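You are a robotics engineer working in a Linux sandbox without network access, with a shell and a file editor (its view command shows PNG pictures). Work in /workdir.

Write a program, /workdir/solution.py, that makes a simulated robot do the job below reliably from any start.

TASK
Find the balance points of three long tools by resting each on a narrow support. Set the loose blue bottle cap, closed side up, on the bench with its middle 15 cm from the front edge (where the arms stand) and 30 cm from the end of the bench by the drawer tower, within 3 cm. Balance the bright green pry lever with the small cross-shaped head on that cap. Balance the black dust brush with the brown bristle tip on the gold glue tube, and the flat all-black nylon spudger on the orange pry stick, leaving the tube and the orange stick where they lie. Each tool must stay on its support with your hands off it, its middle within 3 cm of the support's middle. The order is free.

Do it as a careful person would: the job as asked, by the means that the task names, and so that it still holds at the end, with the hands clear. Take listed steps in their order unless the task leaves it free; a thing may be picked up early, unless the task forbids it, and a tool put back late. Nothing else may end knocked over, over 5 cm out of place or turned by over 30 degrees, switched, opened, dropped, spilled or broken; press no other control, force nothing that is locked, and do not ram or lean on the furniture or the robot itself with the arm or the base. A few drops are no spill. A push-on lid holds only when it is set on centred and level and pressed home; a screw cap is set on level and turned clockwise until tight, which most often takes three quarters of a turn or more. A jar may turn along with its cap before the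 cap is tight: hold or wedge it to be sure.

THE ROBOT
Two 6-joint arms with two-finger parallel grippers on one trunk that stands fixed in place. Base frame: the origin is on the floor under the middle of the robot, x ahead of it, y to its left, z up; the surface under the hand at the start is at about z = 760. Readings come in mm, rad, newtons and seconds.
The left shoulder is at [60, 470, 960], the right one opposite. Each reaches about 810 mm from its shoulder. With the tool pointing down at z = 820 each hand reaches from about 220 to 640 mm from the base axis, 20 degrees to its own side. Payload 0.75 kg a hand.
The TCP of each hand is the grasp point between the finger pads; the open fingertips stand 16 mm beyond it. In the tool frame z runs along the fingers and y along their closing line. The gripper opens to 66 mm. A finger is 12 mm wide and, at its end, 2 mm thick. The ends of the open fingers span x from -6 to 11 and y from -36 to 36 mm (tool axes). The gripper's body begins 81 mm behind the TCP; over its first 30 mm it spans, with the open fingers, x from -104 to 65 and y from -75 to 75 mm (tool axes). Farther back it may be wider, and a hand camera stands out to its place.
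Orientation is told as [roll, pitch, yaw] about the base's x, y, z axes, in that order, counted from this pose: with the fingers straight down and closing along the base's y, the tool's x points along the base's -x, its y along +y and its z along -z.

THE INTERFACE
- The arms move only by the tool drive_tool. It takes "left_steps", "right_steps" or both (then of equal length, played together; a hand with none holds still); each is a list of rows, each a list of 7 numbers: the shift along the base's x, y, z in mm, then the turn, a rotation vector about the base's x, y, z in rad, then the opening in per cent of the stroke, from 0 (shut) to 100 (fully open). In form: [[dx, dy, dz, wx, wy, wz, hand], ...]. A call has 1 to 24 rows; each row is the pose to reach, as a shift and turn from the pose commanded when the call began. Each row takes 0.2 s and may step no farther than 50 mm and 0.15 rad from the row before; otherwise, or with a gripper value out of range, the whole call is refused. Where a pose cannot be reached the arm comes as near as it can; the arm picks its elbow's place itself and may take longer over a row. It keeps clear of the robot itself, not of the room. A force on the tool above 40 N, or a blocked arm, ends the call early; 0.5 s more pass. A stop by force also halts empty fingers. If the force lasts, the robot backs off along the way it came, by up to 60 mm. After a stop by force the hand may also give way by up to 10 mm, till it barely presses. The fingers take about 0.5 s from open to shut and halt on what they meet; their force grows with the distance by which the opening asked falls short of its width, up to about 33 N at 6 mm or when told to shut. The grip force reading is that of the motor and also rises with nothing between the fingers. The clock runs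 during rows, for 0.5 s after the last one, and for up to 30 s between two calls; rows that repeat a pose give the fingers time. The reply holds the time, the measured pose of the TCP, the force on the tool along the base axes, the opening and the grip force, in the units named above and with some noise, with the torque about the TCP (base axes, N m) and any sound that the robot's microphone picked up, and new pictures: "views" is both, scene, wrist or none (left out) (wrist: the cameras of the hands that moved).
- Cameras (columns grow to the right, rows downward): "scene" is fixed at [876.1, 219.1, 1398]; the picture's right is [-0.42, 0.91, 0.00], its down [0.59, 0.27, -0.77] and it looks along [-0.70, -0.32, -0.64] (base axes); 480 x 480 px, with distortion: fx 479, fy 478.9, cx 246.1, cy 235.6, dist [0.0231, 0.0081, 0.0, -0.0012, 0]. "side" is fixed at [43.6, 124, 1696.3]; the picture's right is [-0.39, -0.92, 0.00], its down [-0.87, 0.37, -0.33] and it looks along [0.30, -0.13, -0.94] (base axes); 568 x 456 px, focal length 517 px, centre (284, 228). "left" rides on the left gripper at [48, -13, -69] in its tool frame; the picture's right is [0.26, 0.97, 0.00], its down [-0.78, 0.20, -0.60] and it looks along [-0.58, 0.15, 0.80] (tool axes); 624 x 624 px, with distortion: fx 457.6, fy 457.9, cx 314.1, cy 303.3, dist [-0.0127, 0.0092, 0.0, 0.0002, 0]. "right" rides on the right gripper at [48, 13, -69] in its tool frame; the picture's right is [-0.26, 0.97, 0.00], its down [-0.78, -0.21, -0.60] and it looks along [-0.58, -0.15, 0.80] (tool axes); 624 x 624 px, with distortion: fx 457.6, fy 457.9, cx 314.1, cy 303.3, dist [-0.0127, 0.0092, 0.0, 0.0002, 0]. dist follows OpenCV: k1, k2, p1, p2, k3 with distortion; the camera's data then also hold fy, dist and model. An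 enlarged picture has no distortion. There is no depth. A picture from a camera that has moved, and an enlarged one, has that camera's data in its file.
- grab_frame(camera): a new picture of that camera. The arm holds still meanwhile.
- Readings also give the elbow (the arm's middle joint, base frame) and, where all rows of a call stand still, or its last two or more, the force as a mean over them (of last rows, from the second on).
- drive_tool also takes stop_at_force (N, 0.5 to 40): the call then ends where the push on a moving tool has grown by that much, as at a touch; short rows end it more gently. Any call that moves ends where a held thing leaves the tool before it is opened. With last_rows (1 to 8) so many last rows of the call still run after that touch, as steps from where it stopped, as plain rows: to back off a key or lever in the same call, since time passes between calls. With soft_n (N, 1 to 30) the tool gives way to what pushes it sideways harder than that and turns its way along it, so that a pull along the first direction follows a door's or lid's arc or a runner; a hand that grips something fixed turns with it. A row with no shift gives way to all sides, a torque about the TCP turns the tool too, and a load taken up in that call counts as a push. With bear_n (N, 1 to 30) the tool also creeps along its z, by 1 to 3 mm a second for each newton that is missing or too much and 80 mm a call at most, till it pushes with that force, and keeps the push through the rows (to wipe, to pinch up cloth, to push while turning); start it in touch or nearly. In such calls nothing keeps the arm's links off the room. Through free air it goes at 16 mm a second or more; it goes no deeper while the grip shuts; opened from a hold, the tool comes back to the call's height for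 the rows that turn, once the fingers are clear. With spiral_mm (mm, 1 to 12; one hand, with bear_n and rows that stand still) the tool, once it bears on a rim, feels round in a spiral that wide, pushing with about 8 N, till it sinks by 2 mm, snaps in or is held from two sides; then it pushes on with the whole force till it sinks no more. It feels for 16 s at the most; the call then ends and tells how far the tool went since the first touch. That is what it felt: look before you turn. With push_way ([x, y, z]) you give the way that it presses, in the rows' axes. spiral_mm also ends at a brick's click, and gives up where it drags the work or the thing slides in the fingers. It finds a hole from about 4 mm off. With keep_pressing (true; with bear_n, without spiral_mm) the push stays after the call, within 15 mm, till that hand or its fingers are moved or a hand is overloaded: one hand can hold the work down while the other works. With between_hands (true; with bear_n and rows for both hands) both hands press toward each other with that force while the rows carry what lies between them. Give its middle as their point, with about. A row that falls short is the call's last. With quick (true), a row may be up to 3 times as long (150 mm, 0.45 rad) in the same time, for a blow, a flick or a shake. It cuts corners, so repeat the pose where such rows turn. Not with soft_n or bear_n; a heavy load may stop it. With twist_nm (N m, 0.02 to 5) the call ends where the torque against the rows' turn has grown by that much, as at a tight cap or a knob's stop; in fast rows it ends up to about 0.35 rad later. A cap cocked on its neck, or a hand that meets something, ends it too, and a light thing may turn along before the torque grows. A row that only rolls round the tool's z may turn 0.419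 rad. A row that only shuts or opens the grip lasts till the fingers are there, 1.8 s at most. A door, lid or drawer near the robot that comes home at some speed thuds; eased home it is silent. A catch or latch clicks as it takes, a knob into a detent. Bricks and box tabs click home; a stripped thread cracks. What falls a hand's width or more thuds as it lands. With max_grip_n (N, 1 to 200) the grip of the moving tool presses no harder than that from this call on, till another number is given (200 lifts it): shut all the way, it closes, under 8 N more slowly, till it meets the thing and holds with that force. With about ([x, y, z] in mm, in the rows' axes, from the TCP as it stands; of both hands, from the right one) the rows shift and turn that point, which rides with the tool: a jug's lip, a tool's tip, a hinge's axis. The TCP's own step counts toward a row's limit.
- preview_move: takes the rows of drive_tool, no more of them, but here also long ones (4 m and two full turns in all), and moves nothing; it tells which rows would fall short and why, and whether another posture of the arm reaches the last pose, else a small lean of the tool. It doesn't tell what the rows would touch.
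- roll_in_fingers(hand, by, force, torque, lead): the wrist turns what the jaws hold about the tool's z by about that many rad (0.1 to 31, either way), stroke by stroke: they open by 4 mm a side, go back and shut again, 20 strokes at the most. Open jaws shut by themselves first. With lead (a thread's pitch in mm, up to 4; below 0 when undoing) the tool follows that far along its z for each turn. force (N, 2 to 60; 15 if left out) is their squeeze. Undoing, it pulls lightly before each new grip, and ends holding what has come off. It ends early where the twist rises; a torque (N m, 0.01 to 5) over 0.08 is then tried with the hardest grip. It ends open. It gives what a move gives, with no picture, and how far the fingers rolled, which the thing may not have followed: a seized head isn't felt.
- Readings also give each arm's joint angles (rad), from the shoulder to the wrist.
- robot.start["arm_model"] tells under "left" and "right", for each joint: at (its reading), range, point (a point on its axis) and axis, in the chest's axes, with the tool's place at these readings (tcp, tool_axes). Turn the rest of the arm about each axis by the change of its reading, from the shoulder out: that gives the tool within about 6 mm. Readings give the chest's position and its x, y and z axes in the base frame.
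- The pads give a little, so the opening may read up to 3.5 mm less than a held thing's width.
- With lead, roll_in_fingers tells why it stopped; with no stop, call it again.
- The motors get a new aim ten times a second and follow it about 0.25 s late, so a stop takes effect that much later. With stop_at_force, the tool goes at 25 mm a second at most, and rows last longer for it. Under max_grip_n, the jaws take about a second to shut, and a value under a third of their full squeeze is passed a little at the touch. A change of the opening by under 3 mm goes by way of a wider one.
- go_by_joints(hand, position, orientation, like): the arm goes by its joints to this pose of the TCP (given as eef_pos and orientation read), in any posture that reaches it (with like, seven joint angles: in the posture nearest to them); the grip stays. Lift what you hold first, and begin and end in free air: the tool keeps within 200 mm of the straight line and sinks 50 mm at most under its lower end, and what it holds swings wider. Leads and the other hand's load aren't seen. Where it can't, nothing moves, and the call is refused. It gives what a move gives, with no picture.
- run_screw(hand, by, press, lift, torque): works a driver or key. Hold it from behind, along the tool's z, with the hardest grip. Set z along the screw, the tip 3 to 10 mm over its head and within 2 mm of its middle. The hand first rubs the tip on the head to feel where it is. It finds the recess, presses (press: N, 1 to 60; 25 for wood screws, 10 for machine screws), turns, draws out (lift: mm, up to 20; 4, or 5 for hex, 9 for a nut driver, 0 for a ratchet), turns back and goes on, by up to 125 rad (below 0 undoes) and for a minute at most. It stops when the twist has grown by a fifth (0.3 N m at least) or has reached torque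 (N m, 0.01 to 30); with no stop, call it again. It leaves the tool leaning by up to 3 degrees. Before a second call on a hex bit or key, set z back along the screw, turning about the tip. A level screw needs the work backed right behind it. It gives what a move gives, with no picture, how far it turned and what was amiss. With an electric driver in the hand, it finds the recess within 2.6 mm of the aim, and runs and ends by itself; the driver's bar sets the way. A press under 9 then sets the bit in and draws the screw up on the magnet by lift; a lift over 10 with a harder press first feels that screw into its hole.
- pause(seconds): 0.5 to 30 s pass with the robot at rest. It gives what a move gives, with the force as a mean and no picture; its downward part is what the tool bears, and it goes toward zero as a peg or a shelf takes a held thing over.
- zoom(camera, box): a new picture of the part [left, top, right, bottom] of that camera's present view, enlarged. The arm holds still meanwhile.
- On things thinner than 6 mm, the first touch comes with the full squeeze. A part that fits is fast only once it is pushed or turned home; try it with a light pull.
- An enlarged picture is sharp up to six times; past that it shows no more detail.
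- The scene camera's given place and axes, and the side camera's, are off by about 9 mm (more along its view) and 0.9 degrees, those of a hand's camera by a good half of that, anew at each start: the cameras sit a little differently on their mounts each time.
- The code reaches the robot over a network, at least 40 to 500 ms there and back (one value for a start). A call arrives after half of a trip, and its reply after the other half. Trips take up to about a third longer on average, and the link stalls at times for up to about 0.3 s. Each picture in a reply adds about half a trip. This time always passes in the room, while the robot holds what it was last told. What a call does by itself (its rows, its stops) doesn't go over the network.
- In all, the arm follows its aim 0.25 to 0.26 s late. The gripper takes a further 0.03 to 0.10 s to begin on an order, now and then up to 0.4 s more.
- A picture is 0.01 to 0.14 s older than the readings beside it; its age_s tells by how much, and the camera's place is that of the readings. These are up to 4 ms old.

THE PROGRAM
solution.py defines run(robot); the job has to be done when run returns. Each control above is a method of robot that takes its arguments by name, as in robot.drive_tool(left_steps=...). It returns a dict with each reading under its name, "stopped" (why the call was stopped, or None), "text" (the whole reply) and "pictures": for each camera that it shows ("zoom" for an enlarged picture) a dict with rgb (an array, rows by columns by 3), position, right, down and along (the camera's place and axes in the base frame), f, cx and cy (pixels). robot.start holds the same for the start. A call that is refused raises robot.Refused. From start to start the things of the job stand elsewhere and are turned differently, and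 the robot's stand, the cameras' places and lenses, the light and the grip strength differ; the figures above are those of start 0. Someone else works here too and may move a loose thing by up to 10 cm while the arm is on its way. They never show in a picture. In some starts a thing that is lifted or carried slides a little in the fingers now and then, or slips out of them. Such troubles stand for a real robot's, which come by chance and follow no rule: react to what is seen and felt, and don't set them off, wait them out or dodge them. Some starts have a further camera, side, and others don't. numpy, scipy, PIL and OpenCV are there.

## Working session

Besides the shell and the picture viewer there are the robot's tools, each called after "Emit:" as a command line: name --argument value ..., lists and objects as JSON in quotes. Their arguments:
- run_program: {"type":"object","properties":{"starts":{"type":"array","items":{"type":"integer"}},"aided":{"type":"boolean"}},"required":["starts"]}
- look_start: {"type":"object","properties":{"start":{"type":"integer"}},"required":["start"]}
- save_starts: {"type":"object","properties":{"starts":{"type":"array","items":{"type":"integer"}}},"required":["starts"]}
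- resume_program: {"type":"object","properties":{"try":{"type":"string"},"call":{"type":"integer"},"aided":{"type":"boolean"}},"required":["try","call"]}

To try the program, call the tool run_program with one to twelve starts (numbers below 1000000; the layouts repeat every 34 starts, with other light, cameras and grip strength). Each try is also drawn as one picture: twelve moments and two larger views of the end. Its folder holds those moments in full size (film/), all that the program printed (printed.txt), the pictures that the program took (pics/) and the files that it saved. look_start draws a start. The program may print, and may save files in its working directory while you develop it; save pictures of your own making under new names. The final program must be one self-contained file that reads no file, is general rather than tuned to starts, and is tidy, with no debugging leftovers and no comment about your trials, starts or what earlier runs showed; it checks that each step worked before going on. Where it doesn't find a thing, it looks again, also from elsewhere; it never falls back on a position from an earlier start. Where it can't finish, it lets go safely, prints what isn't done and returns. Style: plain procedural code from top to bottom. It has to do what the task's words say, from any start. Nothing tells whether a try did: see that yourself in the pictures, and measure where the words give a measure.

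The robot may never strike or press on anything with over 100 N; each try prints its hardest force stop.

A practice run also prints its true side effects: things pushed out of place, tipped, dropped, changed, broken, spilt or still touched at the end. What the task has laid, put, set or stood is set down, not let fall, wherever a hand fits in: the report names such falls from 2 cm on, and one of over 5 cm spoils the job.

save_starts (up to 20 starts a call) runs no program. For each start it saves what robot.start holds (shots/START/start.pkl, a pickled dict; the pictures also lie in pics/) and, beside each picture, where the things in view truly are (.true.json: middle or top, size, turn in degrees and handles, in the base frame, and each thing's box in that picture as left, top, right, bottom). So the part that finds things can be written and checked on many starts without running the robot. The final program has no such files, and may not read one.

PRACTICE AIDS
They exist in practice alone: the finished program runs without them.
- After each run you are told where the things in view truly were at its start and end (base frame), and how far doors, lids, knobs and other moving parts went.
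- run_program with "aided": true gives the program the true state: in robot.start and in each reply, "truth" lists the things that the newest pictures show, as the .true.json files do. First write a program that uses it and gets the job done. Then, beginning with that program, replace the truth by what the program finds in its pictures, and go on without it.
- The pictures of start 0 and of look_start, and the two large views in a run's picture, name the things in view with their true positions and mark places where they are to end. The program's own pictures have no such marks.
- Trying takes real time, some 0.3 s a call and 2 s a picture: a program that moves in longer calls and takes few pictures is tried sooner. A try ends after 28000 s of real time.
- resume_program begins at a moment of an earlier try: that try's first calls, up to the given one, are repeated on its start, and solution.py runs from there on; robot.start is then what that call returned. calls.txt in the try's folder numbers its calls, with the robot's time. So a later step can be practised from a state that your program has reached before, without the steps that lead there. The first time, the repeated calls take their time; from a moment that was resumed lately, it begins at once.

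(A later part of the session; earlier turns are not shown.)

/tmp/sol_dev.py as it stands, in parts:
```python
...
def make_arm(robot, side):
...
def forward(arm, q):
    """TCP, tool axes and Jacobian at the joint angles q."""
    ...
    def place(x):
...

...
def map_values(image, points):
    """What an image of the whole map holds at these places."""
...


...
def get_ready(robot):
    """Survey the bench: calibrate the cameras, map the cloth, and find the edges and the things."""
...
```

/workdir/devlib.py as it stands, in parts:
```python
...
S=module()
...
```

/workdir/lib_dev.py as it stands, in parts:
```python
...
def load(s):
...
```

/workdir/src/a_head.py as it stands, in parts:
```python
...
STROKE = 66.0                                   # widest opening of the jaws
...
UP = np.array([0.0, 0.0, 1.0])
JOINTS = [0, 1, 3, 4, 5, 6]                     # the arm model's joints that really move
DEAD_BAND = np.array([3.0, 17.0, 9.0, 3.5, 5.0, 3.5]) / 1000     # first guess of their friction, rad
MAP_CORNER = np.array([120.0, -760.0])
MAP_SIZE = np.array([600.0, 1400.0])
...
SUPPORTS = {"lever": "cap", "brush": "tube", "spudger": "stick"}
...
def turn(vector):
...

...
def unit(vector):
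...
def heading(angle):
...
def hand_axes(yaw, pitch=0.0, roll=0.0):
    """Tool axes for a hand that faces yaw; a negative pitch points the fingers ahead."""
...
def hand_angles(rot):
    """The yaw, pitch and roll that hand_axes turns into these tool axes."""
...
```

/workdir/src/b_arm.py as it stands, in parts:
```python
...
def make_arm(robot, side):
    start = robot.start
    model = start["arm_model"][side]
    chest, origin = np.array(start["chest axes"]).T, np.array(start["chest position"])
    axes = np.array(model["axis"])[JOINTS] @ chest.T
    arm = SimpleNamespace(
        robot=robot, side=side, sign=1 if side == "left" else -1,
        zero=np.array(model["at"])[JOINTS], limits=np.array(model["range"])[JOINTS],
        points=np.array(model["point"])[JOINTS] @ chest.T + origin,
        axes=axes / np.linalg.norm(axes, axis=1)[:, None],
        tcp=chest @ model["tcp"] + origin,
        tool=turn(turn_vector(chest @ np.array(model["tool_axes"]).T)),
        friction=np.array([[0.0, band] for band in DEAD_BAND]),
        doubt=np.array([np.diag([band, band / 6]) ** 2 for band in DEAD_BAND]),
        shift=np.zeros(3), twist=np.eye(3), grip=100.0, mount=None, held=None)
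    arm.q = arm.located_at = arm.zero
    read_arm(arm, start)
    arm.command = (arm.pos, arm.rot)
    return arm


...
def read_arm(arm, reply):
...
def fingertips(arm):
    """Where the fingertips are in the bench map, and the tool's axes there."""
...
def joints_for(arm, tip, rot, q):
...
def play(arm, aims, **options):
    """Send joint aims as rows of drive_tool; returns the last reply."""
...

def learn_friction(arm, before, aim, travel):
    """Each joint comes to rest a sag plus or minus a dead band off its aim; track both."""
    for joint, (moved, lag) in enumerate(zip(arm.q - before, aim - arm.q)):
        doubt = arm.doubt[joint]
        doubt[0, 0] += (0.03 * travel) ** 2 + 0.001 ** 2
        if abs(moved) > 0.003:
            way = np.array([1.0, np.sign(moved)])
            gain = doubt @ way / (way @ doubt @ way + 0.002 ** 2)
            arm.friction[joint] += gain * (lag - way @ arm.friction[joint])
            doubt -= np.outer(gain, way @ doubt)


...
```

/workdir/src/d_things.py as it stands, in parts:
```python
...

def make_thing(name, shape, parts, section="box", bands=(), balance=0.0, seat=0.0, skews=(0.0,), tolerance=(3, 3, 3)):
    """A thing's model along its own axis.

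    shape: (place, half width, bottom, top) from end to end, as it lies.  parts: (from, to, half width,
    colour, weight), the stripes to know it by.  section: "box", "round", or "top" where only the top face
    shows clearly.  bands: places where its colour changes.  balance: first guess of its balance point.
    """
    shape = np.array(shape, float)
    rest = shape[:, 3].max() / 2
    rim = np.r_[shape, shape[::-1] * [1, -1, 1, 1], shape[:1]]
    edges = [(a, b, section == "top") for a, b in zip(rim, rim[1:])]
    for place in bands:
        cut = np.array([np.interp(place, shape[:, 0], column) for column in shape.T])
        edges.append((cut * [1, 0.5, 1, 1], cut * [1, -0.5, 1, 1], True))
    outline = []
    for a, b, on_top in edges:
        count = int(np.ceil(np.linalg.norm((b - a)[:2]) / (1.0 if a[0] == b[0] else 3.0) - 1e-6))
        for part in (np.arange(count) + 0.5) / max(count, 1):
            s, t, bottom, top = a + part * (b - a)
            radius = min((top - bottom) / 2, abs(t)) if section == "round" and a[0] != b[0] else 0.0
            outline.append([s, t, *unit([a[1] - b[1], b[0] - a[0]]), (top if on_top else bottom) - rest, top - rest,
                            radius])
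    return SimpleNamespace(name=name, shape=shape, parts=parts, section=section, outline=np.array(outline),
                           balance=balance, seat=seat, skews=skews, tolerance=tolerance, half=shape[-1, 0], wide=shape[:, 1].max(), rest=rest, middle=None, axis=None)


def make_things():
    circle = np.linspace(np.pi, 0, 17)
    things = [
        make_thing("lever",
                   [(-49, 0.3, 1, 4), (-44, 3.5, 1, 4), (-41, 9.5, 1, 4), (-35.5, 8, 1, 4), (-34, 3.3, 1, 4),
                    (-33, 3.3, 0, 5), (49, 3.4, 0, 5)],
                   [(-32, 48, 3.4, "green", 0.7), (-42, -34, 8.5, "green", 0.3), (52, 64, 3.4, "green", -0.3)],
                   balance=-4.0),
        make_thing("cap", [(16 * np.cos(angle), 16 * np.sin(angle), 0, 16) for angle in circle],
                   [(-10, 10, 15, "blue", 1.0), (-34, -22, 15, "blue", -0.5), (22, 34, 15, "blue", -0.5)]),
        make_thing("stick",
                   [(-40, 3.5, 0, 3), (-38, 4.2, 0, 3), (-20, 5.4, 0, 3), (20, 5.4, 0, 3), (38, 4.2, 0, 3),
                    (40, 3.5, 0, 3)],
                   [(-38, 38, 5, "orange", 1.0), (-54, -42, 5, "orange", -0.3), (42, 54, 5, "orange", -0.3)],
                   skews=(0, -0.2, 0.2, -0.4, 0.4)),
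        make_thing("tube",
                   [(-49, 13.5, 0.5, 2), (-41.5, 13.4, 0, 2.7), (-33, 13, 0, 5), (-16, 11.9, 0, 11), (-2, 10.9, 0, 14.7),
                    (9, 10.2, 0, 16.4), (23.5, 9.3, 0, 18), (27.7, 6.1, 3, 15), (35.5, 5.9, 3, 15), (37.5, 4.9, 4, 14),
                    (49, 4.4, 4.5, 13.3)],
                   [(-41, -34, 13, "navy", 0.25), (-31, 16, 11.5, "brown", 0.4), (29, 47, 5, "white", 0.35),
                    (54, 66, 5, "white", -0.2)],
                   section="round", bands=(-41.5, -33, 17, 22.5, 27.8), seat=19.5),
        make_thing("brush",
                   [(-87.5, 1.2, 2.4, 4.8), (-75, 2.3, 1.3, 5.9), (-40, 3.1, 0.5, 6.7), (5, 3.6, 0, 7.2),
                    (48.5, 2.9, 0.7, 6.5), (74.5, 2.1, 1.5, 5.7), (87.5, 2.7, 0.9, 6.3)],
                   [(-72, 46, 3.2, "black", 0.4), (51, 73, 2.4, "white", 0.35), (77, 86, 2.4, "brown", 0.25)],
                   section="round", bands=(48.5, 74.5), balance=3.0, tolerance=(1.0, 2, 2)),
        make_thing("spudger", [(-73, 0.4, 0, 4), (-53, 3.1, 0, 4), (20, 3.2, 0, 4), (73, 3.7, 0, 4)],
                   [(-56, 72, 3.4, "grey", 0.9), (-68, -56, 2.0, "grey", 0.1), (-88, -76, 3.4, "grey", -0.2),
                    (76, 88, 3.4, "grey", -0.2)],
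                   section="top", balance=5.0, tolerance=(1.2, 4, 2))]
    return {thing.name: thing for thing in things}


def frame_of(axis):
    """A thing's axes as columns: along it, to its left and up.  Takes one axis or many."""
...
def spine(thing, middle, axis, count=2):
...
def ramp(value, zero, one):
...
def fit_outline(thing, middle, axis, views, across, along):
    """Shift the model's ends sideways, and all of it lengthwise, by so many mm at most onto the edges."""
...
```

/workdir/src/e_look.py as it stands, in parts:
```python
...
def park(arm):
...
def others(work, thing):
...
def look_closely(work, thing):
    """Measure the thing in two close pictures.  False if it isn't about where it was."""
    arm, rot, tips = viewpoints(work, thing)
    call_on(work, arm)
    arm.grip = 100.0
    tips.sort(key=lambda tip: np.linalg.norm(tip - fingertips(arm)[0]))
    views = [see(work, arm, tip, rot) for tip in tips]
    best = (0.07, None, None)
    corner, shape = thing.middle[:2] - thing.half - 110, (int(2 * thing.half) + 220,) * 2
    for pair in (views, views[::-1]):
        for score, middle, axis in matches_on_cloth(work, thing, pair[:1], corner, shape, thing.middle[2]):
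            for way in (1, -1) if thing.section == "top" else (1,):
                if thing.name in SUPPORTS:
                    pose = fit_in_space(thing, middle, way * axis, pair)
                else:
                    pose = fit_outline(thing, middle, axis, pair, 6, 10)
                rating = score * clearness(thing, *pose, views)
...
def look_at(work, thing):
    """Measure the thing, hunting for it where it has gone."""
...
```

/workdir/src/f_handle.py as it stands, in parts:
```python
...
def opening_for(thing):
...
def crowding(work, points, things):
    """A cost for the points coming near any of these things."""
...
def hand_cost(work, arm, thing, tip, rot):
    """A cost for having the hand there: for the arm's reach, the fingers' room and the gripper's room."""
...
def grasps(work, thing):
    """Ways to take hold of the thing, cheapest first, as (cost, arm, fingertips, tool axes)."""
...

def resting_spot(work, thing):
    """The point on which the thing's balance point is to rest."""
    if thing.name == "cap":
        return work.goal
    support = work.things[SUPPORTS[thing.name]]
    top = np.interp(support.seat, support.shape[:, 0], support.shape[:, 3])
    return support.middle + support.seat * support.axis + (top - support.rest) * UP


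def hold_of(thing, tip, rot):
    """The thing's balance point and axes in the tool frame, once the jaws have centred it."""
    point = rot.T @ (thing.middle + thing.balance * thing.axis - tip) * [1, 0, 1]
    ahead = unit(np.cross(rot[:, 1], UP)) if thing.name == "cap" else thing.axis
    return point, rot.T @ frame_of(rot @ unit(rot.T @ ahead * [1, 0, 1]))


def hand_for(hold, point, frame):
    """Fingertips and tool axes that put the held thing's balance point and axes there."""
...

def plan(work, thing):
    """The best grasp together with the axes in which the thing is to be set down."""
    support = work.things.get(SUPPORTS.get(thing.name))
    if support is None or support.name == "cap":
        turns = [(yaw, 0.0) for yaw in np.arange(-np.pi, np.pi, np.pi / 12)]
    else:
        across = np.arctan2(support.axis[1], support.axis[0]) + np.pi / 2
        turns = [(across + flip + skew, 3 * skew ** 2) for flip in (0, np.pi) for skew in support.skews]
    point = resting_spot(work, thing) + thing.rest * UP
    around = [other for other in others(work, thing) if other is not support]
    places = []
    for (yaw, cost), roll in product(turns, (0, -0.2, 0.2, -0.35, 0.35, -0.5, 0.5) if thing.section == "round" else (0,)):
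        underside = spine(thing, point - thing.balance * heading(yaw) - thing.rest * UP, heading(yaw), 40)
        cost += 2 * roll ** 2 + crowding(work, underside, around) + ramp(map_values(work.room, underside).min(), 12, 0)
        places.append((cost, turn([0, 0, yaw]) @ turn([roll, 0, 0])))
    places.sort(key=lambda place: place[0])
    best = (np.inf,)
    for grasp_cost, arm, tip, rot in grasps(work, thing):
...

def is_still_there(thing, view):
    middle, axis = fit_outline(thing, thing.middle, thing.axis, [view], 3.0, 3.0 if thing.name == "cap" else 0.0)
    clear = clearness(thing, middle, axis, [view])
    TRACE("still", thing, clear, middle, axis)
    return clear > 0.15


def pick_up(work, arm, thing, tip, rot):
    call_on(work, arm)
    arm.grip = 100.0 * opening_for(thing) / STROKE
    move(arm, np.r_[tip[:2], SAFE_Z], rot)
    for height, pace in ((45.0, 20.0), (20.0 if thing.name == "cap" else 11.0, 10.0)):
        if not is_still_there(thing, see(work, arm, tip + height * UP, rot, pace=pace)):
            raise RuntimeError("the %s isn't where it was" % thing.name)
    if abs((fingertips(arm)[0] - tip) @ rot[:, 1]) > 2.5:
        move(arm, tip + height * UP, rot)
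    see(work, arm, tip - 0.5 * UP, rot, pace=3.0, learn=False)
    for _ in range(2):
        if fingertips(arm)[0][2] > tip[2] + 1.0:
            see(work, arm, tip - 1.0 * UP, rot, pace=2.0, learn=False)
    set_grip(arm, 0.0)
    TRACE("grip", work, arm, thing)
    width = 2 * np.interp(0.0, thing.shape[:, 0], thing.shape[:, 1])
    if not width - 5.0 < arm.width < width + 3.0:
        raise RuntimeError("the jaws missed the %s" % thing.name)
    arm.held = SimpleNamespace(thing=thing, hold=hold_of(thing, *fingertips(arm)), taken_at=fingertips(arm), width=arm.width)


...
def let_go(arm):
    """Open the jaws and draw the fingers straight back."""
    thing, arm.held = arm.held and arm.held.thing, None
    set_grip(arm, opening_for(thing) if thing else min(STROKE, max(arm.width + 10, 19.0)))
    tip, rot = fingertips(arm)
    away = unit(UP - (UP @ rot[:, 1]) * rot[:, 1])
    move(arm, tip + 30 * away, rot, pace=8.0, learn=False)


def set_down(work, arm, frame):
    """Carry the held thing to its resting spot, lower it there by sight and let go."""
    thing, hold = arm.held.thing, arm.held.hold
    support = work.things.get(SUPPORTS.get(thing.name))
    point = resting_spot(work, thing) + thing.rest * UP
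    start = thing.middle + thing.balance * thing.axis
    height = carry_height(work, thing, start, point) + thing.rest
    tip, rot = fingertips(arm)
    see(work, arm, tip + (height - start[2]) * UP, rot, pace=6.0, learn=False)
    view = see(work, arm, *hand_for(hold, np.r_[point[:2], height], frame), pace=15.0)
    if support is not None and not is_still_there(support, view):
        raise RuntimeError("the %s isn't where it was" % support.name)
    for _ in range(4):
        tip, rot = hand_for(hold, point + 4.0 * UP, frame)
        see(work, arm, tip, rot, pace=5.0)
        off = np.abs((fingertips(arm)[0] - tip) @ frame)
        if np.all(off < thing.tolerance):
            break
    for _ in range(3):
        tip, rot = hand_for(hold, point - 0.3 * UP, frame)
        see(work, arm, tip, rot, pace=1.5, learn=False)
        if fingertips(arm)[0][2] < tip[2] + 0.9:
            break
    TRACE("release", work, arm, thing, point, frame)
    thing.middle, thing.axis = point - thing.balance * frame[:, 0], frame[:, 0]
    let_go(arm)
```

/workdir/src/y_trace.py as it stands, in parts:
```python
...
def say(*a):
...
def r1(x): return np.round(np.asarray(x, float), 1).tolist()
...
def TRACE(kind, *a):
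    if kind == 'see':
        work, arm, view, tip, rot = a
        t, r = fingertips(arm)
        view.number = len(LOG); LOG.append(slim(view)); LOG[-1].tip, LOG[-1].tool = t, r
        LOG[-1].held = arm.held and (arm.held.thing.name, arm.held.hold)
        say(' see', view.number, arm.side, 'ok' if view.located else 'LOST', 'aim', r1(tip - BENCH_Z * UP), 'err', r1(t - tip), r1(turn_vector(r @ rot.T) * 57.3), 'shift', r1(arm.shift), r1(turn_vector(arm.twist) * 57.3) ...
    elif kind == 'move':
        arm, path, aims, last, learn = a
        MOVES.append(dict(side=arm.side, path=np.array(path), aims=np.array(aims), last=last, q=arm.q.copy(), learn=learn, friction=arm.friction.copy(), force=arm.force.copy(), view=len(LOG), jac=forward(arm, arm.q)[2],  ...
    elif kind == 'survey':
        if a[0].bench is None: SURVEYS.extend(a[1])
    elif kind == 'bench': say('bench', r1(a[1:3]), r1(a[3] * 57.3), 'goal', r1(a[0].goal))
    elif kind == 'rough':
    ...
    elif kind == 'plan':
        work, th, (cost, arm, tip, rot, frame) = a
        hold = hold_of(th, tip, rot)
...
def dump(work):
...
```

Emit:
run_program --starts '[0]' --aided true

```text
start 0: the program ran to its end; ended at 274 s after 224 calls; force stops 0; side effects: none; picture: runs/013_start0/film.png
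truly, at the start (base frame, mm): bottle cap middle [470.0, -160.0, 768.0], turned -90.0 degrees; repair bench top [410.0, 360.0, 760.0], turned -90.0 degrees; pry lever middle [406.0, -352.0, 762.0], turned -90.0 degrees; dust brush middle [286.0, 107.0, 764.0], turned -90.0 degrees; glue tube middle [391.0, -43.0, 769.0], turned 0.0 degrees; nylon spudger middle [285.0, 138.0, 762.0], turned -90.0 degrees; pry stick middle [400.0, 201.0, 761.0], turned -155.0 degrees; charger switch middle [564.0, -166.0, 783.0], turned to -12.0 degrees (shut -12.0, open 12.0); glue cap middle [391.0, -2.0, 769.0], turned 0.0 degrees; screen cloth middle [569.0, -277.0, 763.0], its own corners [[496.0, -218.0, 763.0], [511.0, -345.0, 765.0], [639.0, -335.0, 763.0], [623.0, -208.0, 763.0]], 100% lying open; screw dish middle [515.0, 125.0, 767.0], turned -90.0 degrees; water bottle middle [527.0, -402.0, 844.0], turned 155.0 degrees; battery charger middle [640.0, -140.0, 787.0], turned -93.0 degrees; battery clip middle [672.0, -142.0, 813.0], turned to -0.0 degrees (shut 0.0, open 100.0); warming plate switch middle [622.0, -15.0, 791.0], turned to -12.0 degrees (shut -12.0, open 12.0); temperature dial middle [613.0, 22.0, 790.0], turned to 0.0 degrees (shut 0.0, open 120.0)
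truly, at the end (base frame, mm): bottle cap middle [470.0, -160.0, 768.0], turned -90.0 degrees; repair bench top [410.0, 360.0, 760.0], turned -90.0 degrees; pry lever middle [406.0, -352.0, 762.0], turned -90.0 degrees; dust brush middle [286.0, 107.0, 764.0], turned -90.0 degrees; glue tube middle [391.0, -43.0, 769.0], turned 0.0 degrees; nylon spudger middle [285.0, 138.0, 762.0], turned -90.0 degrees; pry stick middle [400.0, 201.0, 761.0], turned -155.0 degrees; water bottle middle [527.0, -402.0, 844.0], turned 155.0 degrees; screen cloth middle [569.0, -277.0, 763.0], its own corners [[496.0, -218.0, 763.0], [511.0, -345.0, 765.0], [639.0, -335.0, 763.0], [623.0, -208.0, 763.0]], 100% lying open; charger switch middle [564.0, -166.0, 783.0], turned to -12.0 degrees (shut -12.0, open 12.0); screw dish middle [515.0, 125.0, 767.0], turned -90.0 degrees
truly, parts that move: charger switch turns from -12 (shut) to 12 (open) degrees: -12 at the start, -12 to -12 on the way, -12 at the end; battery clip turns from 0 (shut) to 100 (open) degrees: -0 at the start, -0 to -0 on the way, -0 at the end; warming plate switch turns from -12 (shut) to 12 (open) degrees: -12 at the start, -12 to -12 on the way, -12 at the end; temperature dial turns from 0 (shut) to 120 (open) degrees: 0 at the start, 0 to 0 on the way, 0 at the end
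```

```bash
cd /workdir; cat runs/013_start0/trace.txt; cat > t24.py <<'E'
import pickle,numpy as np,cv2
O=pickle.load(open('runs/013_start0/id.pkl','rb'))
W,H=480,300; G=np.full((2*2*H,3*W,3),255,np.uint8)
for r,side in enumerate(('left','right')):
    R=[o for o in O if o[0]==side]; A=np.array([o[3] for o in R])*1e3; Q=np.array([o[4] for o in R])*1e3
    for j in range(6):
        x0,y0=(j%3)*W,(2*r+j//3)*H
        a=A[:,j]-A[0,j]; q=Q[:,j]-A[0,j]; lo,hi=min(a.min(),q.min()),max(a.max(),q.max())
        P=lambda i,v:(int(x0+10+i*(W-20)/len(a)),int(y0+H-10-(v-lo)/(hi-lo)*(H-30)))
        for i in range(len(a)):
            cv2.circle(G,P(i,a[i]),1,(200,0,0),-1); cv2.circle(G,P(i,q[i]),2,(0,0,200),-1)
        cv2.putText(G,f'{side} j{j} range {lo:.0f}..{hi:.0f}',(x0+10,y0+15),0,.5,(0,0,0))
cv2.imwrite('v/a.png',G)
E
python t24.py
```

```text
grip 0 108.2 0.0 
grip 9 109.4 8.1 
grip 10 110.8 9.9 
right_elbow: [171.0, -367.0, 1225.9]
left joints allow a turn about the tool's z of: [3.491, -2.443]
chest position: [-0.1, 0.0, 960.1]
chest axes: [[1.0, 0.0, 0.0], [0.0, 1.0, 0.0], [0.0, 0.0, 1.0]]
grip 11 112.3 10.8 
grip 14 113.8 13.9 
grip 17 114.7 17.1 
grip 16 116.1 16.1 
grip 12 117.5 12.1 
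grip 0 118.6 0.0 
ramp 124.9 17.4
shut 126.0 0.0
ramp2 132.3 18.0
grip 0 246.2 0.0 
grip 9 247.4 8.1 
grip 10 248.8 9.9 right_elbow: [203.1, -288.0, 1159.9]
right joints allow a turn about the tool's z of: [2.443, -3.491]
chest position: [-0.1, 0.0, 960.1]
chest axes: [[1.0, 0.0, 0.0], [0.0, 1.0, 0.0], [0.0, 0.0, 1.0]]
grip 11 250.2 10.8 
grip 14 251.2 13.9 
grip 17 252.1 17.1 
grip 16 253.5 15.8 
grip 12 255.0 11.8 
grip 0 255.9 0.0 
ramp 261.6 17.1
shut 262.7 0.0
ramp2 268.9 18.0
```

View /workdir/v/a.png

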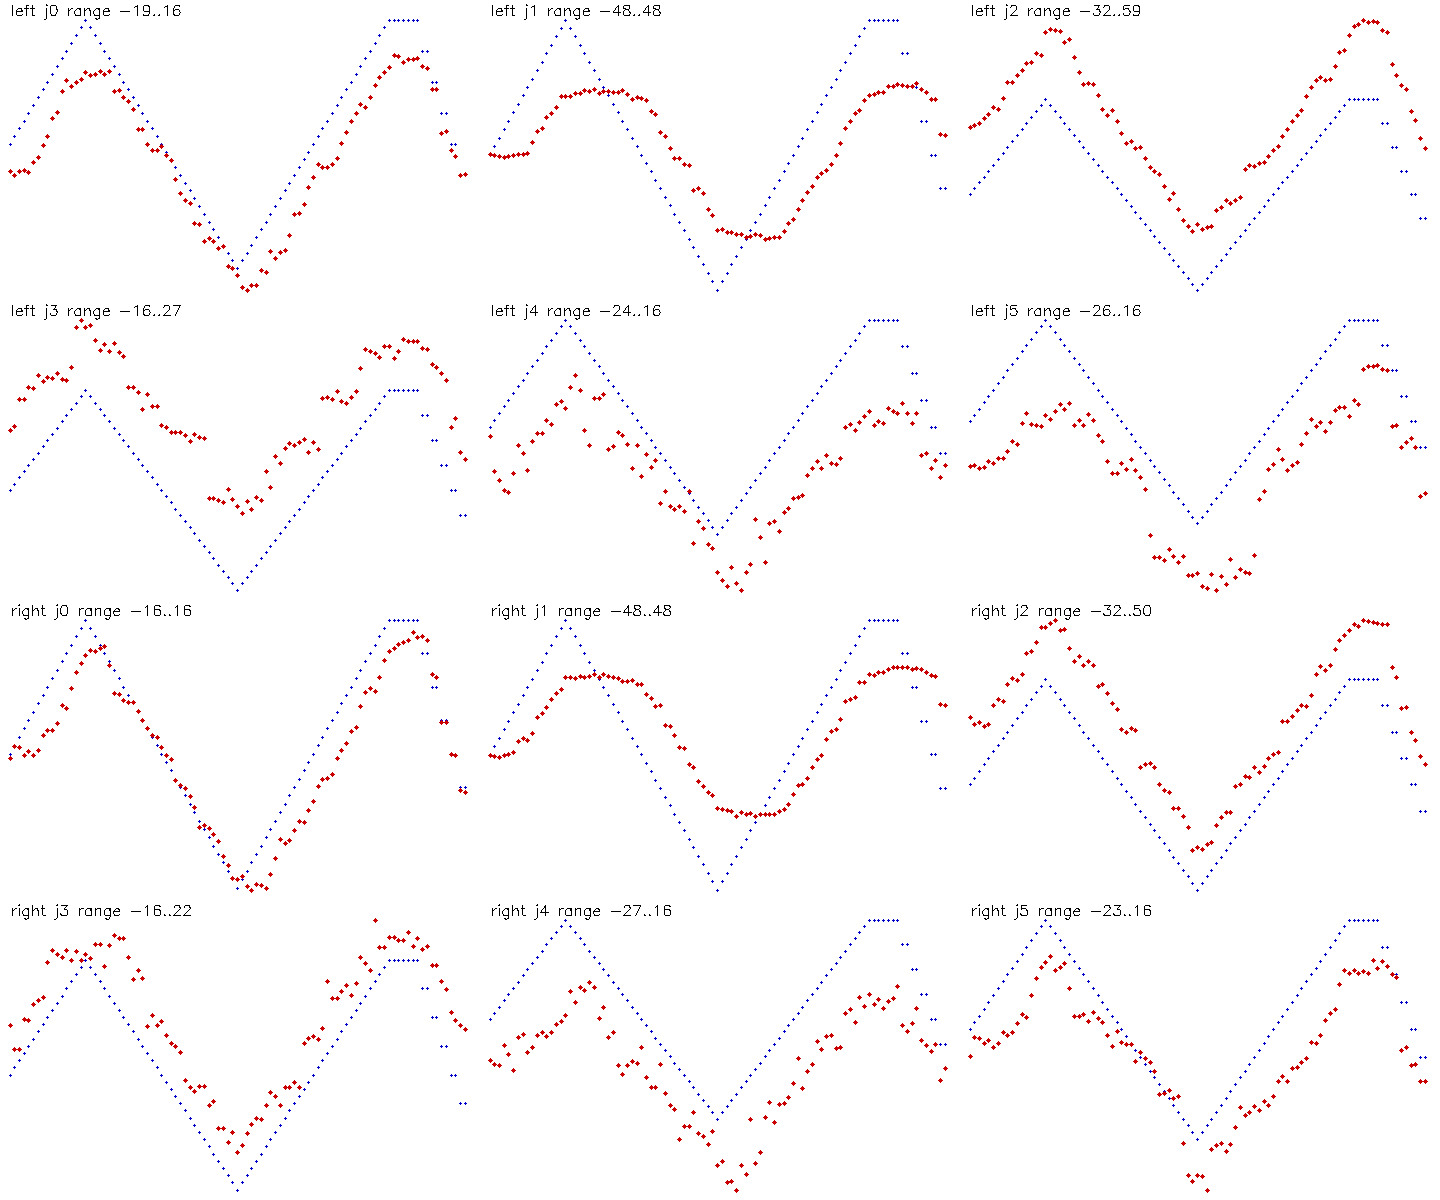

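```bash
cd /workdir && cat > t25.py <<'E'
from devlib import *
import sys
from scipy.optimize import minimize
np.set_printoptions(precision=2)
D={}
for run,s in (('012_start0',0),('012_start23',23)):
    L=pickle.load(open(f'runs/{run}/log.pkl','rb')); rb=types.SimpleNamespace(start=load(s))
    for side in ('left','right'):
        arm=S.make_arm(rb,side); rows=[]
        for m in L['moves']:
            if m['side']!=side: continue
            pos,rot,J=S.forward(arm,m['q'])
            want=m['path'][-1]-m['path'][0]; last=m['path'][-1]-m['path'][-2]
            d=np.sign(last)*(np.abs(last)*(len(m['path'])-1)>0.002)*((last*want>0)|(np.abs(last)>0.006))
            rows.append((m['q'],J[2]/100,d,(m['aims'][-1]-m['q'])*1e3,np.abs(last),(m['q']-m['path'][-1])*1e3))
        D[run,side]=[np.array(c) for c in zip(*rows)]
for k,v in D.items(): print(k,len(v[0]),v[0].mean(0),v[1].mean(0))
def feats(q,l,d,j):
    return np.c_[np.ones(len(q)),q[:,j],l[:,j],d[:,j],d[:,j]*np.abs(l[:,j])]
for j in range(6):
    print('joint',j)
    for k,(q,l,d,y,last,e) in D.items():
        ok=d[:,j]!=0
        X=feats(q,l,d,j)[ok]; w=np.linalg.solve(X.T@X+np.diag([1e-3,1e-2,.05,1e-3,.1]),X.T@y[ok,j])
        r=y[ok,j]-X@w; slow=last[ok,j]<0.03
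        print('  ',k,ok.sum(),w,'rms',r.std().round(1),'slow',r[slow].std().round(1), 'old',np.sqrt(np.mean(e[ok,j]**2)).round(1))
E
python t25.py
```

```text
('012_start0', 'left') 22 [0.86 0.48 1.43 0.04 1.2  0.83] [ 0.   -4.63 -2.83  0.1  -0.05 -0.  ]
('012_start0', 'right') 50 [ 0.86  0.68  1.17 -0.05  1.28  0.89] [ 0.   -5.12 -2.89 -0.08 -0.01  0.  ]
('012_start23', 'left') 6 [0.59 0.22 1.52 0.18 1.69 0.51] [ 0.   -3.53 -2.39  0.33  0.55  0.  ]
('012_start23', 'right') 66 [ 0.87  0.65  1.3  -0.07  1.19  0.93] [ 0.   -5.01 -2.79 -0.1  -0.   -0.  ]
joint 0
   ('012_start0', 'left') 14 [ 15.64 -16.25   0.     2.74   0.  ] rms 2.0 slow 1.5 old 6.9
   ('012_start0', 'right') 26 [  8.78 -10.29   0.     3.39   0.  ] rms 1.6 slow 1.3 old 3.5
   ('012_start23', 'left') 6 [ 9.67 -6.1   0.    0.76  0.  ] rms 1.2 slow 0.0 old 6.0
   ('012_start23', 'right') 36 [  6.63 -10.97   0.     2.16   0.  ] rms 1.8 slow 1.5 old 3.8
joint 1
   ('012_start0', 'left') 21 [10.39 -4.77  0.81  5.12  3.31] rms 5.4 slow 4.1 old 8.8
   ('012_start0', 'right') 48 [48.01 34.13 14.37 -7.47  5.35] rms 3.2 slow 3.1 old 13.4
   ('012_start23', 'left') 6 [ 20.25 -10.87   3.47  17.73   0.34] rms 1.0 slow 0.0 old 9.1
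   ('012_start23', 'right') 65 [28.52 10.25  7.45 -0.56  4.51] rms 2.8 slow 2.3 old 6.3
joint 2
   ('012_start0', 'left') 21 [ -2.12  14.4   12.31 -19.72   9.85] rms 11.6 slow 13.2 old 10.0
   ('012_start0', 'right') 49 [-51.79  29.38   0.81 -17.55   7.06] rms 7.3 slow 5.2 old 8.8
   ('012_start23', 'left') 6 [-1.54 -4.82 -5.86 -0.25  6.97] rms 0.9 slow 0.0 old 7.0
   ('012_start23', 'right') 62 [-56.14  22.38  -2.34 -27.22  11.37] rms 6.4 slow 4.3 old 7.4
joint 3
   ('012_start0', 'left') 19 [ -1.91 -31.57   6.9    6.07  -0.22] rms 4.8 slow 5.0 old 6.3
   ('012_start0', 'right') 38 [  2.3  -13.62  -5.38   1.18   6.62] rms 5.4 slow 5.3 old 6.3
   ('012_start23', 'left') 6 [-15.07  20.96   8.13   1.35   2.88] rms 1.7 slow 1.7 old 6.1
   ('012_start23', 'right') 53 [  8.92 -30.87   8.45   2.38  -1.07] rms 5.2 slow 5.3 old 5.6
joint 4
   ('012_start0', 'left') 22 [  6.8   -2.53 -22.07   2.98   6.49] rms 8.7 slow 7.2 old 10.6
   ('012_start0', 'right') 49 [ 20.33  -6.89 -17.56   1.81   2.91] rms 7.7 slow 7.2 old 7.7
   ('012_start23', 'left') 6 [-11.25   1.91   1.18  18.09 -22.16] rms 3.3 slow 2.6 old 11.9
   ('012_start23', 'right') 61 [ 42.76 -27.21  22.65   5.51 -18.65] rms 5.4 slow 5.2 old 5.4
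joint 5
   ('012_start0', 'left') 20 [  8.56 -10.76   0.08   1.     0.  ] rms 5.5 slow 3.4 old 9.7
   ('012_start0', 'right') 45 [ 5.92 -8.51  0.11  1.62 -0.01] rms 3.2 slow 2.5 old 5.1
   ('012_start23', 'left') 6 [ 10.52 -19.59  -0.03   0.5    0.01] rms 6.1 slow nan old 11.3
   ('012_start23', 'right') 62 [  4.88 -12.65   0.07   1.26  -0.01] rms 3.3 slow 3.3 old 5.6
numpy/_core/_methods.py:222: RuntimeWarning: Degrees of freedom <= 0 for slice
  ret = _var(a, axis=axis, dtype=dtype, out=out, ddof=ddof,
numpy/_core/_methods.py:180: RuntimeWarning: invalid value encountered in divide
  arrmean = um.true_divide(arrmean, div, out=arrmean,
numpy/_core/_methods.py:214: RuntimeWarning: invalid value encountered in scalar divide
  ret = ret.dtype.type(ret / rcount)
```

```bash
cd /workdir && cat > t26.py <<'E'
exec(open('t25.py').read().split("for k,v in D.items(): print")[0])
def kern(p,qa,qb,da,db,la,lb,j):
    d2=((qa[:,None]-qb[None])**2*np.array([.5,2,1,1,1,.3])).sum(-1)
    own=np.abs(qa[:,None,j]-qb[None,:,j])
    dd=da[:,None]*db[None]
    return p[0]**2*np.exp(-d2/8)+p[1]**2*np.exp(-np.sqrt(d2)/.3)+p[2]**2*np.exp(-own/.05)+dd*p[3]**2*(1+.3*np.exp(-d2/1))
def seq(p,j,mean,ret=False):
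    R=[];nll=0
    for k,(q,l,d,y,last,e) in D.items():
        ok=d[:,j]!=0; q,l,d,y,last,e=q[ok],l[ok,j],d[ok,j],y[ok,j],last[ok,j],e[ok,j]
        r=y-mean(q,l,d,j)
        K=kern(p,q,q,d,d,l,l,j)+np.diag(p[4]**2+(p[5]*last*10)**2+1e-6)
        C=np.linalg.cholesky(K); z=np.linalg.solve(C,r); nll+=(z**2).sum()/2+np.log(np.diag(C)).sum()
        R.append(np.c_[z*np.diag(C),last,e][3:])
    return np.vstack(R) if ret else nll
def mean(q,l,d,j):
    band=[3,4.5*np.abs(l),4.5,3,4,2][j] if j!=1 else 4.5*np.abs(l)
    sag=[8-10*q[:,0],0,-55+25*q[:,2],0,0,7-10*q[:,5]][j]
    return sag+band*d
for j in range(6):
    o=minimize(lambda p:seq(p,j,mean),[10,3,2,1,2,2.],method='Nelder-Mead',options=dict(maxiter=500))
    for p in (np.abs(o.x),np.array([10,4,2,2,2,2.])*[.4,1,1.5,1,1.3,.7][j]):
        R=seq(p,j,mean,True); slow=R[:,1]<.03
        print(j,p,'rms',R[:,0].std().round(1),'slow',np.sqrt(np.mean(R[slow,0]**2)).round(1),'old',np.sqrt(np.mean(R[:,2]**2)).round(1),np.sqrt(np.mean(R[slow,2]**2)).round(1))
E
python t26.py
```

```text
0 [2.48 0.75 0.   0.46 1.1  2.8 ] rms 2.1 slow 1.5 old 4.1 2.1
0 [4.  1.6 0.8 0.8 0.8 0.8] rms 2.1 slow 1.6 old 4.1 2.1
1 [13.31  0.28  1.9   3.74  2.28  0.96] rms 3.5 slow 3.4 old 9.6 10.5
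1 [10.  4.  2.  2.  2.  2.] rms 3.8 slow 3.3 old 9.6 10.5
2 [33.53  0.    2.37  1.55  3.31  1.77] rms 5.9 slow 4.8 old 8.6 7.8
2 [15.  6.  3.  3.  3.  3.] rms 6.8 slow 5.3 old 8.6 7.8
3 [15.35  0.    2.02  0.    1.88  0.  ] rms 3.2 slow 3.2 old 5.8 5.7
3 [10.  4.  2.  2.  2.  2.] rms 3.5 slow 3.4 old 5.8 5.7
4 [20.73  0.91  1.81  0.87  2.7   3.36] rms 4.2 slow 4.2 old 7.4 6.2
4 [13.   5.2  2.6  2.6  2.6  2.6] rms 4.7 slow 4.7 old 7.4 6.2
5 [3.55 1.55 2.79 0.   2.1  4.46] rms 3.8 slow 3.0 old 6.5 4.2
5 [7.  2.8 1.4 1.4 1.4 1.4] rms 3.9 slow 3.2 old 6.5 4.2
```

```bash
cd /workdir && python - <<'E'
p='src/b_arm.py'; s=open(p).read()
s=s.replace('''        friction=np.array([[0.0, band] for band in DEAD_BAND]),
        doubt=np.array([np.diag([band, band / 6]) ** 2 for band in DEAD_BAND]),
''','''        stops=np.zeros((0, 4, 6)),
''')
a=s.index('def learn_friction'); s=s[:a]+'''def kinship(stops, other_stops):
    """For each joint, how much the lag at one stop (angles, ways of approach) tells about that at another."""
    apart = stops[:, None, 0] - other_stops[:, 0]
    near = np.exp(-apart ** 2 @ POSTURE_WEIGHTS)[..., None]
    ways = stops[:, None, 1] * other_stops[:, 1]
    return np.moveaxis(near * (SAG_SPREAD ** 2 + ways * (DEAD_BAND / 3) ** 2) + 0.002 ** 2 * np.exp(-np.abs(apart) / 0.05), 2, 0)


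def lags(arm, angles, ways):
    """How far the joints will rest short of their aims, judged by the arm's earlier stops."""
    _, known_ways, known_lags, noise = arm.stops.transpose(1, 2, 0)
    weights = np.linalg.solve(kinship(arm.stops, arm.stops) + noise[:, None] ** 2 * np.eye(len(arm.stops)),
                              (known_lags - DEAD_BAND[:, None] * known_ways)[..., None])
    return DEAD_BAND * ways + (kinship(np.stack([angles, ways], axis=1), arm.stops) @ weights)[..., 0].T


def move(arm, tip, rot, pace=30.0, learn=True, **options):
    """Take the fingertips in a straight line to a pose of the bench map, by pace mm a row.

    The aims lead each joint by its sag and friction, and end with the friction half relieved.
    """
    tip0, rot0 = fingertips(arm)
    angles = hand_angles(rot0)
    swing = hand_angles(rot) - angles
    count = int(max(1, np.ceil(np.linalg.norm(tip - tip0) / pace), np.ceil(np.linalg.norm(swing) / 0.09)))
    path = [arm.q]
    for part in np.arange(1, count + 1) / count:
        path.append(joints_for(arm, tip0 + part * (tip - tip0), hand_axes(*(angles + part * swing)), path[-1]))
        if path[-1] is None:
            raise RuntimeError("the %s arm can't reach %s" % (arm.side, np.round(tip)))
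    steps = np.diff(path, axis=0)
    ways = np.clip(steps * count / 0.0015, -1, 1)
    places = np.array(path + [path[-1]] * 3)
    aims = places + lags(arm, places, np.array([ways[0], *ways, ways[-1], ways[-1], ways[-1] / 2]))
    reply = play(arm, aims, **options)
    if reply["stopped"]:
        raise RuntimeError("the %s arm was stopped: %s" % (arm.side, reply["stopped"]))
    TRACE("move", arm, path, aims[:-1], aims[-1], learn)
    if learn:
        unsure = (np.abs(ways[-1]) < 1) | ((ways[0] != ways[-1]) & (np.abs(steps[-1]) < 0.006))
        noise = 0.002 + 0.015 * np.abs(steps[-1]) + DEAD_BAND * unsure
        arm.stops = np.r_[arm.stops[-149:], [[arm.q, ways[-1], aims[-2] - arm.q, noise]]]
    return reply


def set_grip(arm, *openings):
    """Take the jaws through these openings in mm; 0 shuts them."""
    rows = [[0.0] * 6 + [100.0 * float(opening) / STROKE] for opening in openings]
    arm.grip = rows[-1][6]
    read_arm(arm, arm.robot.drive_tool(**{arm.side + "_steps": rows}))
'''
open(p,'w').write(s)
p='src/a_head.py'; s=open(p).read()
s=s.replace('''DEAD_BAND = np.array([3.0, 17.0, 9.0, 3.5, 5.0, 3.5]) / 1000     # first guess of their friction, rad
''','''DEAD_BAND = np.array([3.0, 20.0, 5.0, 3.0, 4.0, 2.5]) / 1000     # first guess of their friction, rad
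SAG_SPREAD = np.array([6.0, 14.0, 30.0, 15.0, 20.0, 7.0]) / 1000
POSTURE_WEIGHTS = np.array([0.5, 2.0, 1.0, 1.0, 1.0, 0.3]) / 8
''')
open(p,'w').write(s)
p='src/y_trace.py'; s=open(p).read()
s=s.replace("friction=arm.friction.copy(), ","")
open(p,'w').write(s)

p='src/d_things.py'; s=open(p).read()
s=s.replace("balance=0.0, seat=0.0, skews=(0.0,), tolerance","balance=0.0, seats=(), tolerance")
s=s.replace("balance=balance, seat=seat, skews=skews, tolerance=tolerance, half","balance=balance, seats=seats, tolerance=tolerance,\n                           half")
s=s.replace('''(22, 34, 15, "blue", -0.5)]),''','''(22, 34, 15, "blue", -0.5)],
                   seats=[((0, 0, 16), UP, yaw, 0.0) for yaw in np.arange(12) * np.pi / 12]),''')
s=s.replace("skews=(0, -0.2, 0.2, -0.4, 0.4)),","seats=[((0, 0, 3), UP, np.pi / 2 + skew, 3 * skew ** 2) for skew in (0, -0.2, 0.2, -0.4, 0.4)]),")
s=s.replace(", seat=19.5),",""",
                   seats=[((-15, 4.5 * side, 9.9), (-0.3, 0.16 * side, 1), 1.08 * side, 0.0) for side in (-1, 1)]),""")
s=s.replace("balance=3.0, tolerance=(1.0, 2, 2))","balance=2.0, tolerance=(1.5, 2, 2))")
open(p,'w').write(s)

p='src/f_handle.py'; s=open(p).read()
a=s.index('def resting_spot'); b=s.index('def hold_of')
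s=s[:a]+'''def resting_places(work, thing):
    """Ways to set the thing down, cheapest first, as (cost, its balance point, its axes)."""
    support = work.things.get(SUPPORTS.get(thing.name))
    if support is None:
        return [(0.0, work.goal + thing.rest * UP, turn([0, 0, yaw])) for yaw in np.arange(-np.pi, np.pi, np.pi / 12)]
    around = [other for other in others(work, thing) if other is not support]
    axes, places = frame_of(support.axis), []
    for (spot, normal, yaw, cost), way in product(support.seats, (1, -1)):
        ahead, normal = way * axes @ heading(yaw), axes @ unit(normal)
        normal = unit(normal - (normal @ ahead) * ahead)
        point = support.middle + axes @ spot - support.rest * UP + thing.rest * normal
        underside = spine(thing, point - thing.balance * ahead - thing.rest * UP, ahead, 40)
        cost += crowding(work, underside, around) + ramp(map_values(work.room, underside).min(), 12, 0)
        for roll in (0, -0.15, 0.15, -0.3, 0.3) if thing.section == "round" else (0,):
            places.append((cost + 4 * roll ** 2, point, turn(roll * ahead) @ np.c_[ahead, np.cross(normal, ahead), normal]))
    return sorted(places, key=lambda place: place[0])


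'''+s[b:]
a=s.index('def plan('); b=s.index('def is_still_there')
s=s[:a]+'''def plan(work, thing, places):
    """The best grasp together with the best of these places for it."""
    best = (np.inf,)
    for grasp_cost, arm, tip, rot in grasps(work, thing):
        hold = hold_of(thing, tip, rot)
        for place_cost, point, frame in places:
            cost = grasp_cost + place_cost
            if cost >= best[0]:
                break
            end_tip, end_rot = hand_for(hold, point, frame)
            cost += 0.05 * (hand_angles(end_rot) - hand_angles(rot))[0] ** 2 + hand_cost(work, arm, thing, end_tip, end_rot)
            if cost < best[0]:
                best = (cost, arm, tip, rot, point, frame)
    if best[0] == np.inf:
        raise RuntimeError("no arm can take the %s to its place" % thing.name)
    TRACE("plan", work, thing, best)
    return best[1:]


'''+s[b:]
s=s.replace("    set_grip(arm, 0.0)\n","    set_grip(arm, 0.0, 0.0)\n")
s=s.replace('''    set_grip(arm, opening_for(thing) if thing else min(STROKE, max(arm.width + 10, 19.0)))
''','''    opening = opening_for(thing) if thing else min(STROKE, max(arm.width + 10, 19.0))
    set_grip(arm, *np.linspace(max(arm.width - 2.5, 0), arm.width + 8, 20), (arm.width + 8 + opening) / 2, opening)
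''')
s=s.replace("def set_down(work, arm, frame):","def set_down(work, arm, point, frame):")
s=s.replace("    point = resting_spot(work, thing) + thing.rest * UP\n    start","    start")
open(p,'w').write(s)
p='src/y_trace.py'; s=open(p).read()
s=s.replace("(cost, arm, tip, rot, frame) = a","(cost, arm, tip, rot, point, frame) = a")
open(p,'w').write(s)
p='src/e_look.py'; s=open(p).read()
s=s.replace("    best = (0.07, None, None)\n","    work.last_views = views\n    best = (0.07, None, None)\n")
open(p,'w').write(s)
E
cat > src/z_brush.py <<'E'


TRIALS = [(-15, 1), (-15, -1), (-9, 1), (-21, -1), (-27, 1), (-18, 1)]
def run(robot):
    import traceback
    work = None
    truth = {}
    class Spy:
        start = robot.start
        def drive_tool(self, **k):
            r = robot.drive_tool(**k)
            for t in r.get('truth') or []: truth[t['name']] = t
            return r
    def tell(*names):
        for n in names:
            t = truth.get(n)
            if t: say('TRUTH', n, t['centre'], t['yaw'], t['tilt'], t['foot_top_z'])
    try:
        work = get_ready(Spy())
        thing, tube = work.things['brush'], work.things['tube']
        look_at(work, tube); look_at(work, thing)
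        for s, side in TRIALS:
            tube.seats = [((s, 4.5 * side, 9.9 + 0.29 * (s + 15)), (-0.3, 0.16 * side, 1), 1.08 * side, 0.0)]
            say('TRIAL', s, side)
            try:
                arm, tip, rot, point, frame = plan(work, thing, resting_places(work, thing))
                pick_up(work, arm, thing, tip, rot)
                set_down(work, arm, point, frame)
                look_at(work, thing); tell('dust brush', 'glue tube')
                old = tube.middle
                tube.middle, tube.axis = fit_outline(tube, tube.middle, tube.axis, work.last_views, 4, 5)
                f = frame_of(tube.axis)
                a = thing.axis @ f
                say('RESULT balance point in tube', r1((thing.middle + thing.balance * thing.axis - tube.middle) @ f + [0, 0, 9]), 'azimuth', r1(np.degrees(np.arctan2(a[1], a[0]))), 'pitch', r1(np.degrees(a[2])), 'tube moved', r1(tube.middle - old))
            except RuntimeError as e:
                say('TROUBLE', e); print(e)
                for arm in work.arms:
                    if fingertips(arm)[0][2] < 830: let_go(arm)
                look_at(work, tube); look_at(work, thing)
        for arm in work.arms: park(arm)
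    except Exception:
        traceback.print_exc()
    dump(work)
E
./mk.sh z_brush.py; cat > t27.py <<'E'
from devlib import *
rb=types.SimpleNamespace(start=load(0))
arm=S.make_arm(rb,'right')
print(S.lags(arm,np.array([arm.q]*2),np.ones((2,6)))*1e3)
arm.stops=np.r_[arm.stops,[[arm.q,np.ones(6),np.ones(6)*.01,np.ones(6)*.002]]]
print(S.lags(arm,np.array([arm.q]*2),np.array([[1.]*6,[-1]*6]))*1e3)
E
python t27.py
```

```text
[[ 3.  20.   5.   3.   4.   2.5]
 [ 3.  20.   5.   3.   4.   2.5]]
[[  9.38  10.16   9.98   9.88   9.94   9.48]
 [  3.07 -26.26  -0.05   3.82   1.89   4.3 ]]
```

Emit:
run_program --starts '[0]' --aided true

```text
start 0: the program ran to its end; ended at 343 s after 114 calls; force stops 0; side effects: none; picture: runs/014_start0/film.png
truly, at the start (base frame, mm): bottle cap middle [470.0, -160.0, 768.0], turned -90.0 degrees; repair bench top [410.0, 360.0, 760.0], turned -90.0 degrees; pry lever middle [406.0, -352.0, 762.0], turned -90.0 degrees; dust brush middle [286.0, 107.0, 764.0], turned -90.0 degrees; glue tube middle [391.0, -43.0, 769.0], turned 0.0 degrees; nylon spudger middle [285.0, 138.0, 762.0], turned -90.0 degrees; pry stick middle [400.0, 201.0, 761.0], turned -155.0 degrees; charger switch middle [564.0, -166.0, 783.0], turned to -12.0 degrees (shut -12.0, open 12.0); glue cap middle [391.0, -2.0, 769.0], turned 0.0 degrees; screen cloth middle [569.0, -277.0, 763.0], its own corners [[496.0, -218.0, 763.0], [511.0, -345.0, 765.0], [639.0, -335.0, 763.0], [623.0, -208.0, 763.0]], 100% lying open; screw dish middle [515.0, 125.0, 767.0], turned -90.0 degrees; water bottle middle [527.0, -402.0, 844.0], turned 155.0 degrees; battery charger middle [640.0, -140.0, 787.0], turned -93.0 degrees; battery clip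 middle [672.0, -142.0, 813.0], turned to -0.0 degrees (shut 0.0, open 100.0); warming plate switch middle [622.0, -15.0, 791.0], turned to -12.0 degrees (shut -12.0, open 12.0); temperature dial middle [613.0, 22.0, 790.0], turned to 0.0 degrees (shut 0.0, open 120.0)
truly, at the end (base frame, mm): bottle cap middle [470.0, -160.0, 768.0], turned -90.0 degrees; repair bench top [410.0, 360.0, 760.0], turned -90.0 degrees; pry lever middle [406.0, -352.0, 762.0], turned -90.0 degrees; dust brush middle [379.0, -65.0, 769.0], turned -94.0 degrees; glue tube middle [393.0, -39.0, 769.0], turned 0.0 degrees; nylon spudger middle [285.0, 138.0, 762.0], turned -90.0 degrees; pry stick middle [400.0, 201.0, 761.0], turned -155.0 degrees; water bottle middle [527.0, -402.0, 844.0], turned 155.0 degrees; screen cloth middle [569.0, -277.0, 763.0], its own corners [[496.0, -218.0, 763.0], [511.0, -345.0, 765.0], [639.0, -335.0, 763.0], [623.0, -208.0, 763.0]], 100% lying open; charger switch middle [564.0, -166.0, 783.0], turned to -12.0 degrees (shut -12.0, open 12.0); screw dish middle [515.0, 125.0, 767.0], turned -90.0 degrees
truly, parts that move: charger switch turns from -12 (shut) to 12 (open) degrees: -12 at the start, -12 to -12 on the way, -12 at the end; battery clip turns from 0 (shut) to 100 (open) degrees: -0 at the start, -0 to -0 on the way, -0 at the end; warming plate switch turns from -12 (shut) to 12 (open) degrees: -12 at the start, -12 to -12 on the way, -12 at the end; temperature dial turns from 0 (shut) to 120 (open) degrees: 0 at the start, 0 to 0 on the way, 0 at the end; minus contact pin slides from 0 (shut) to 1 (open) mm: -0 at the start, -0 to -0 on the way, -0 at the end
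```

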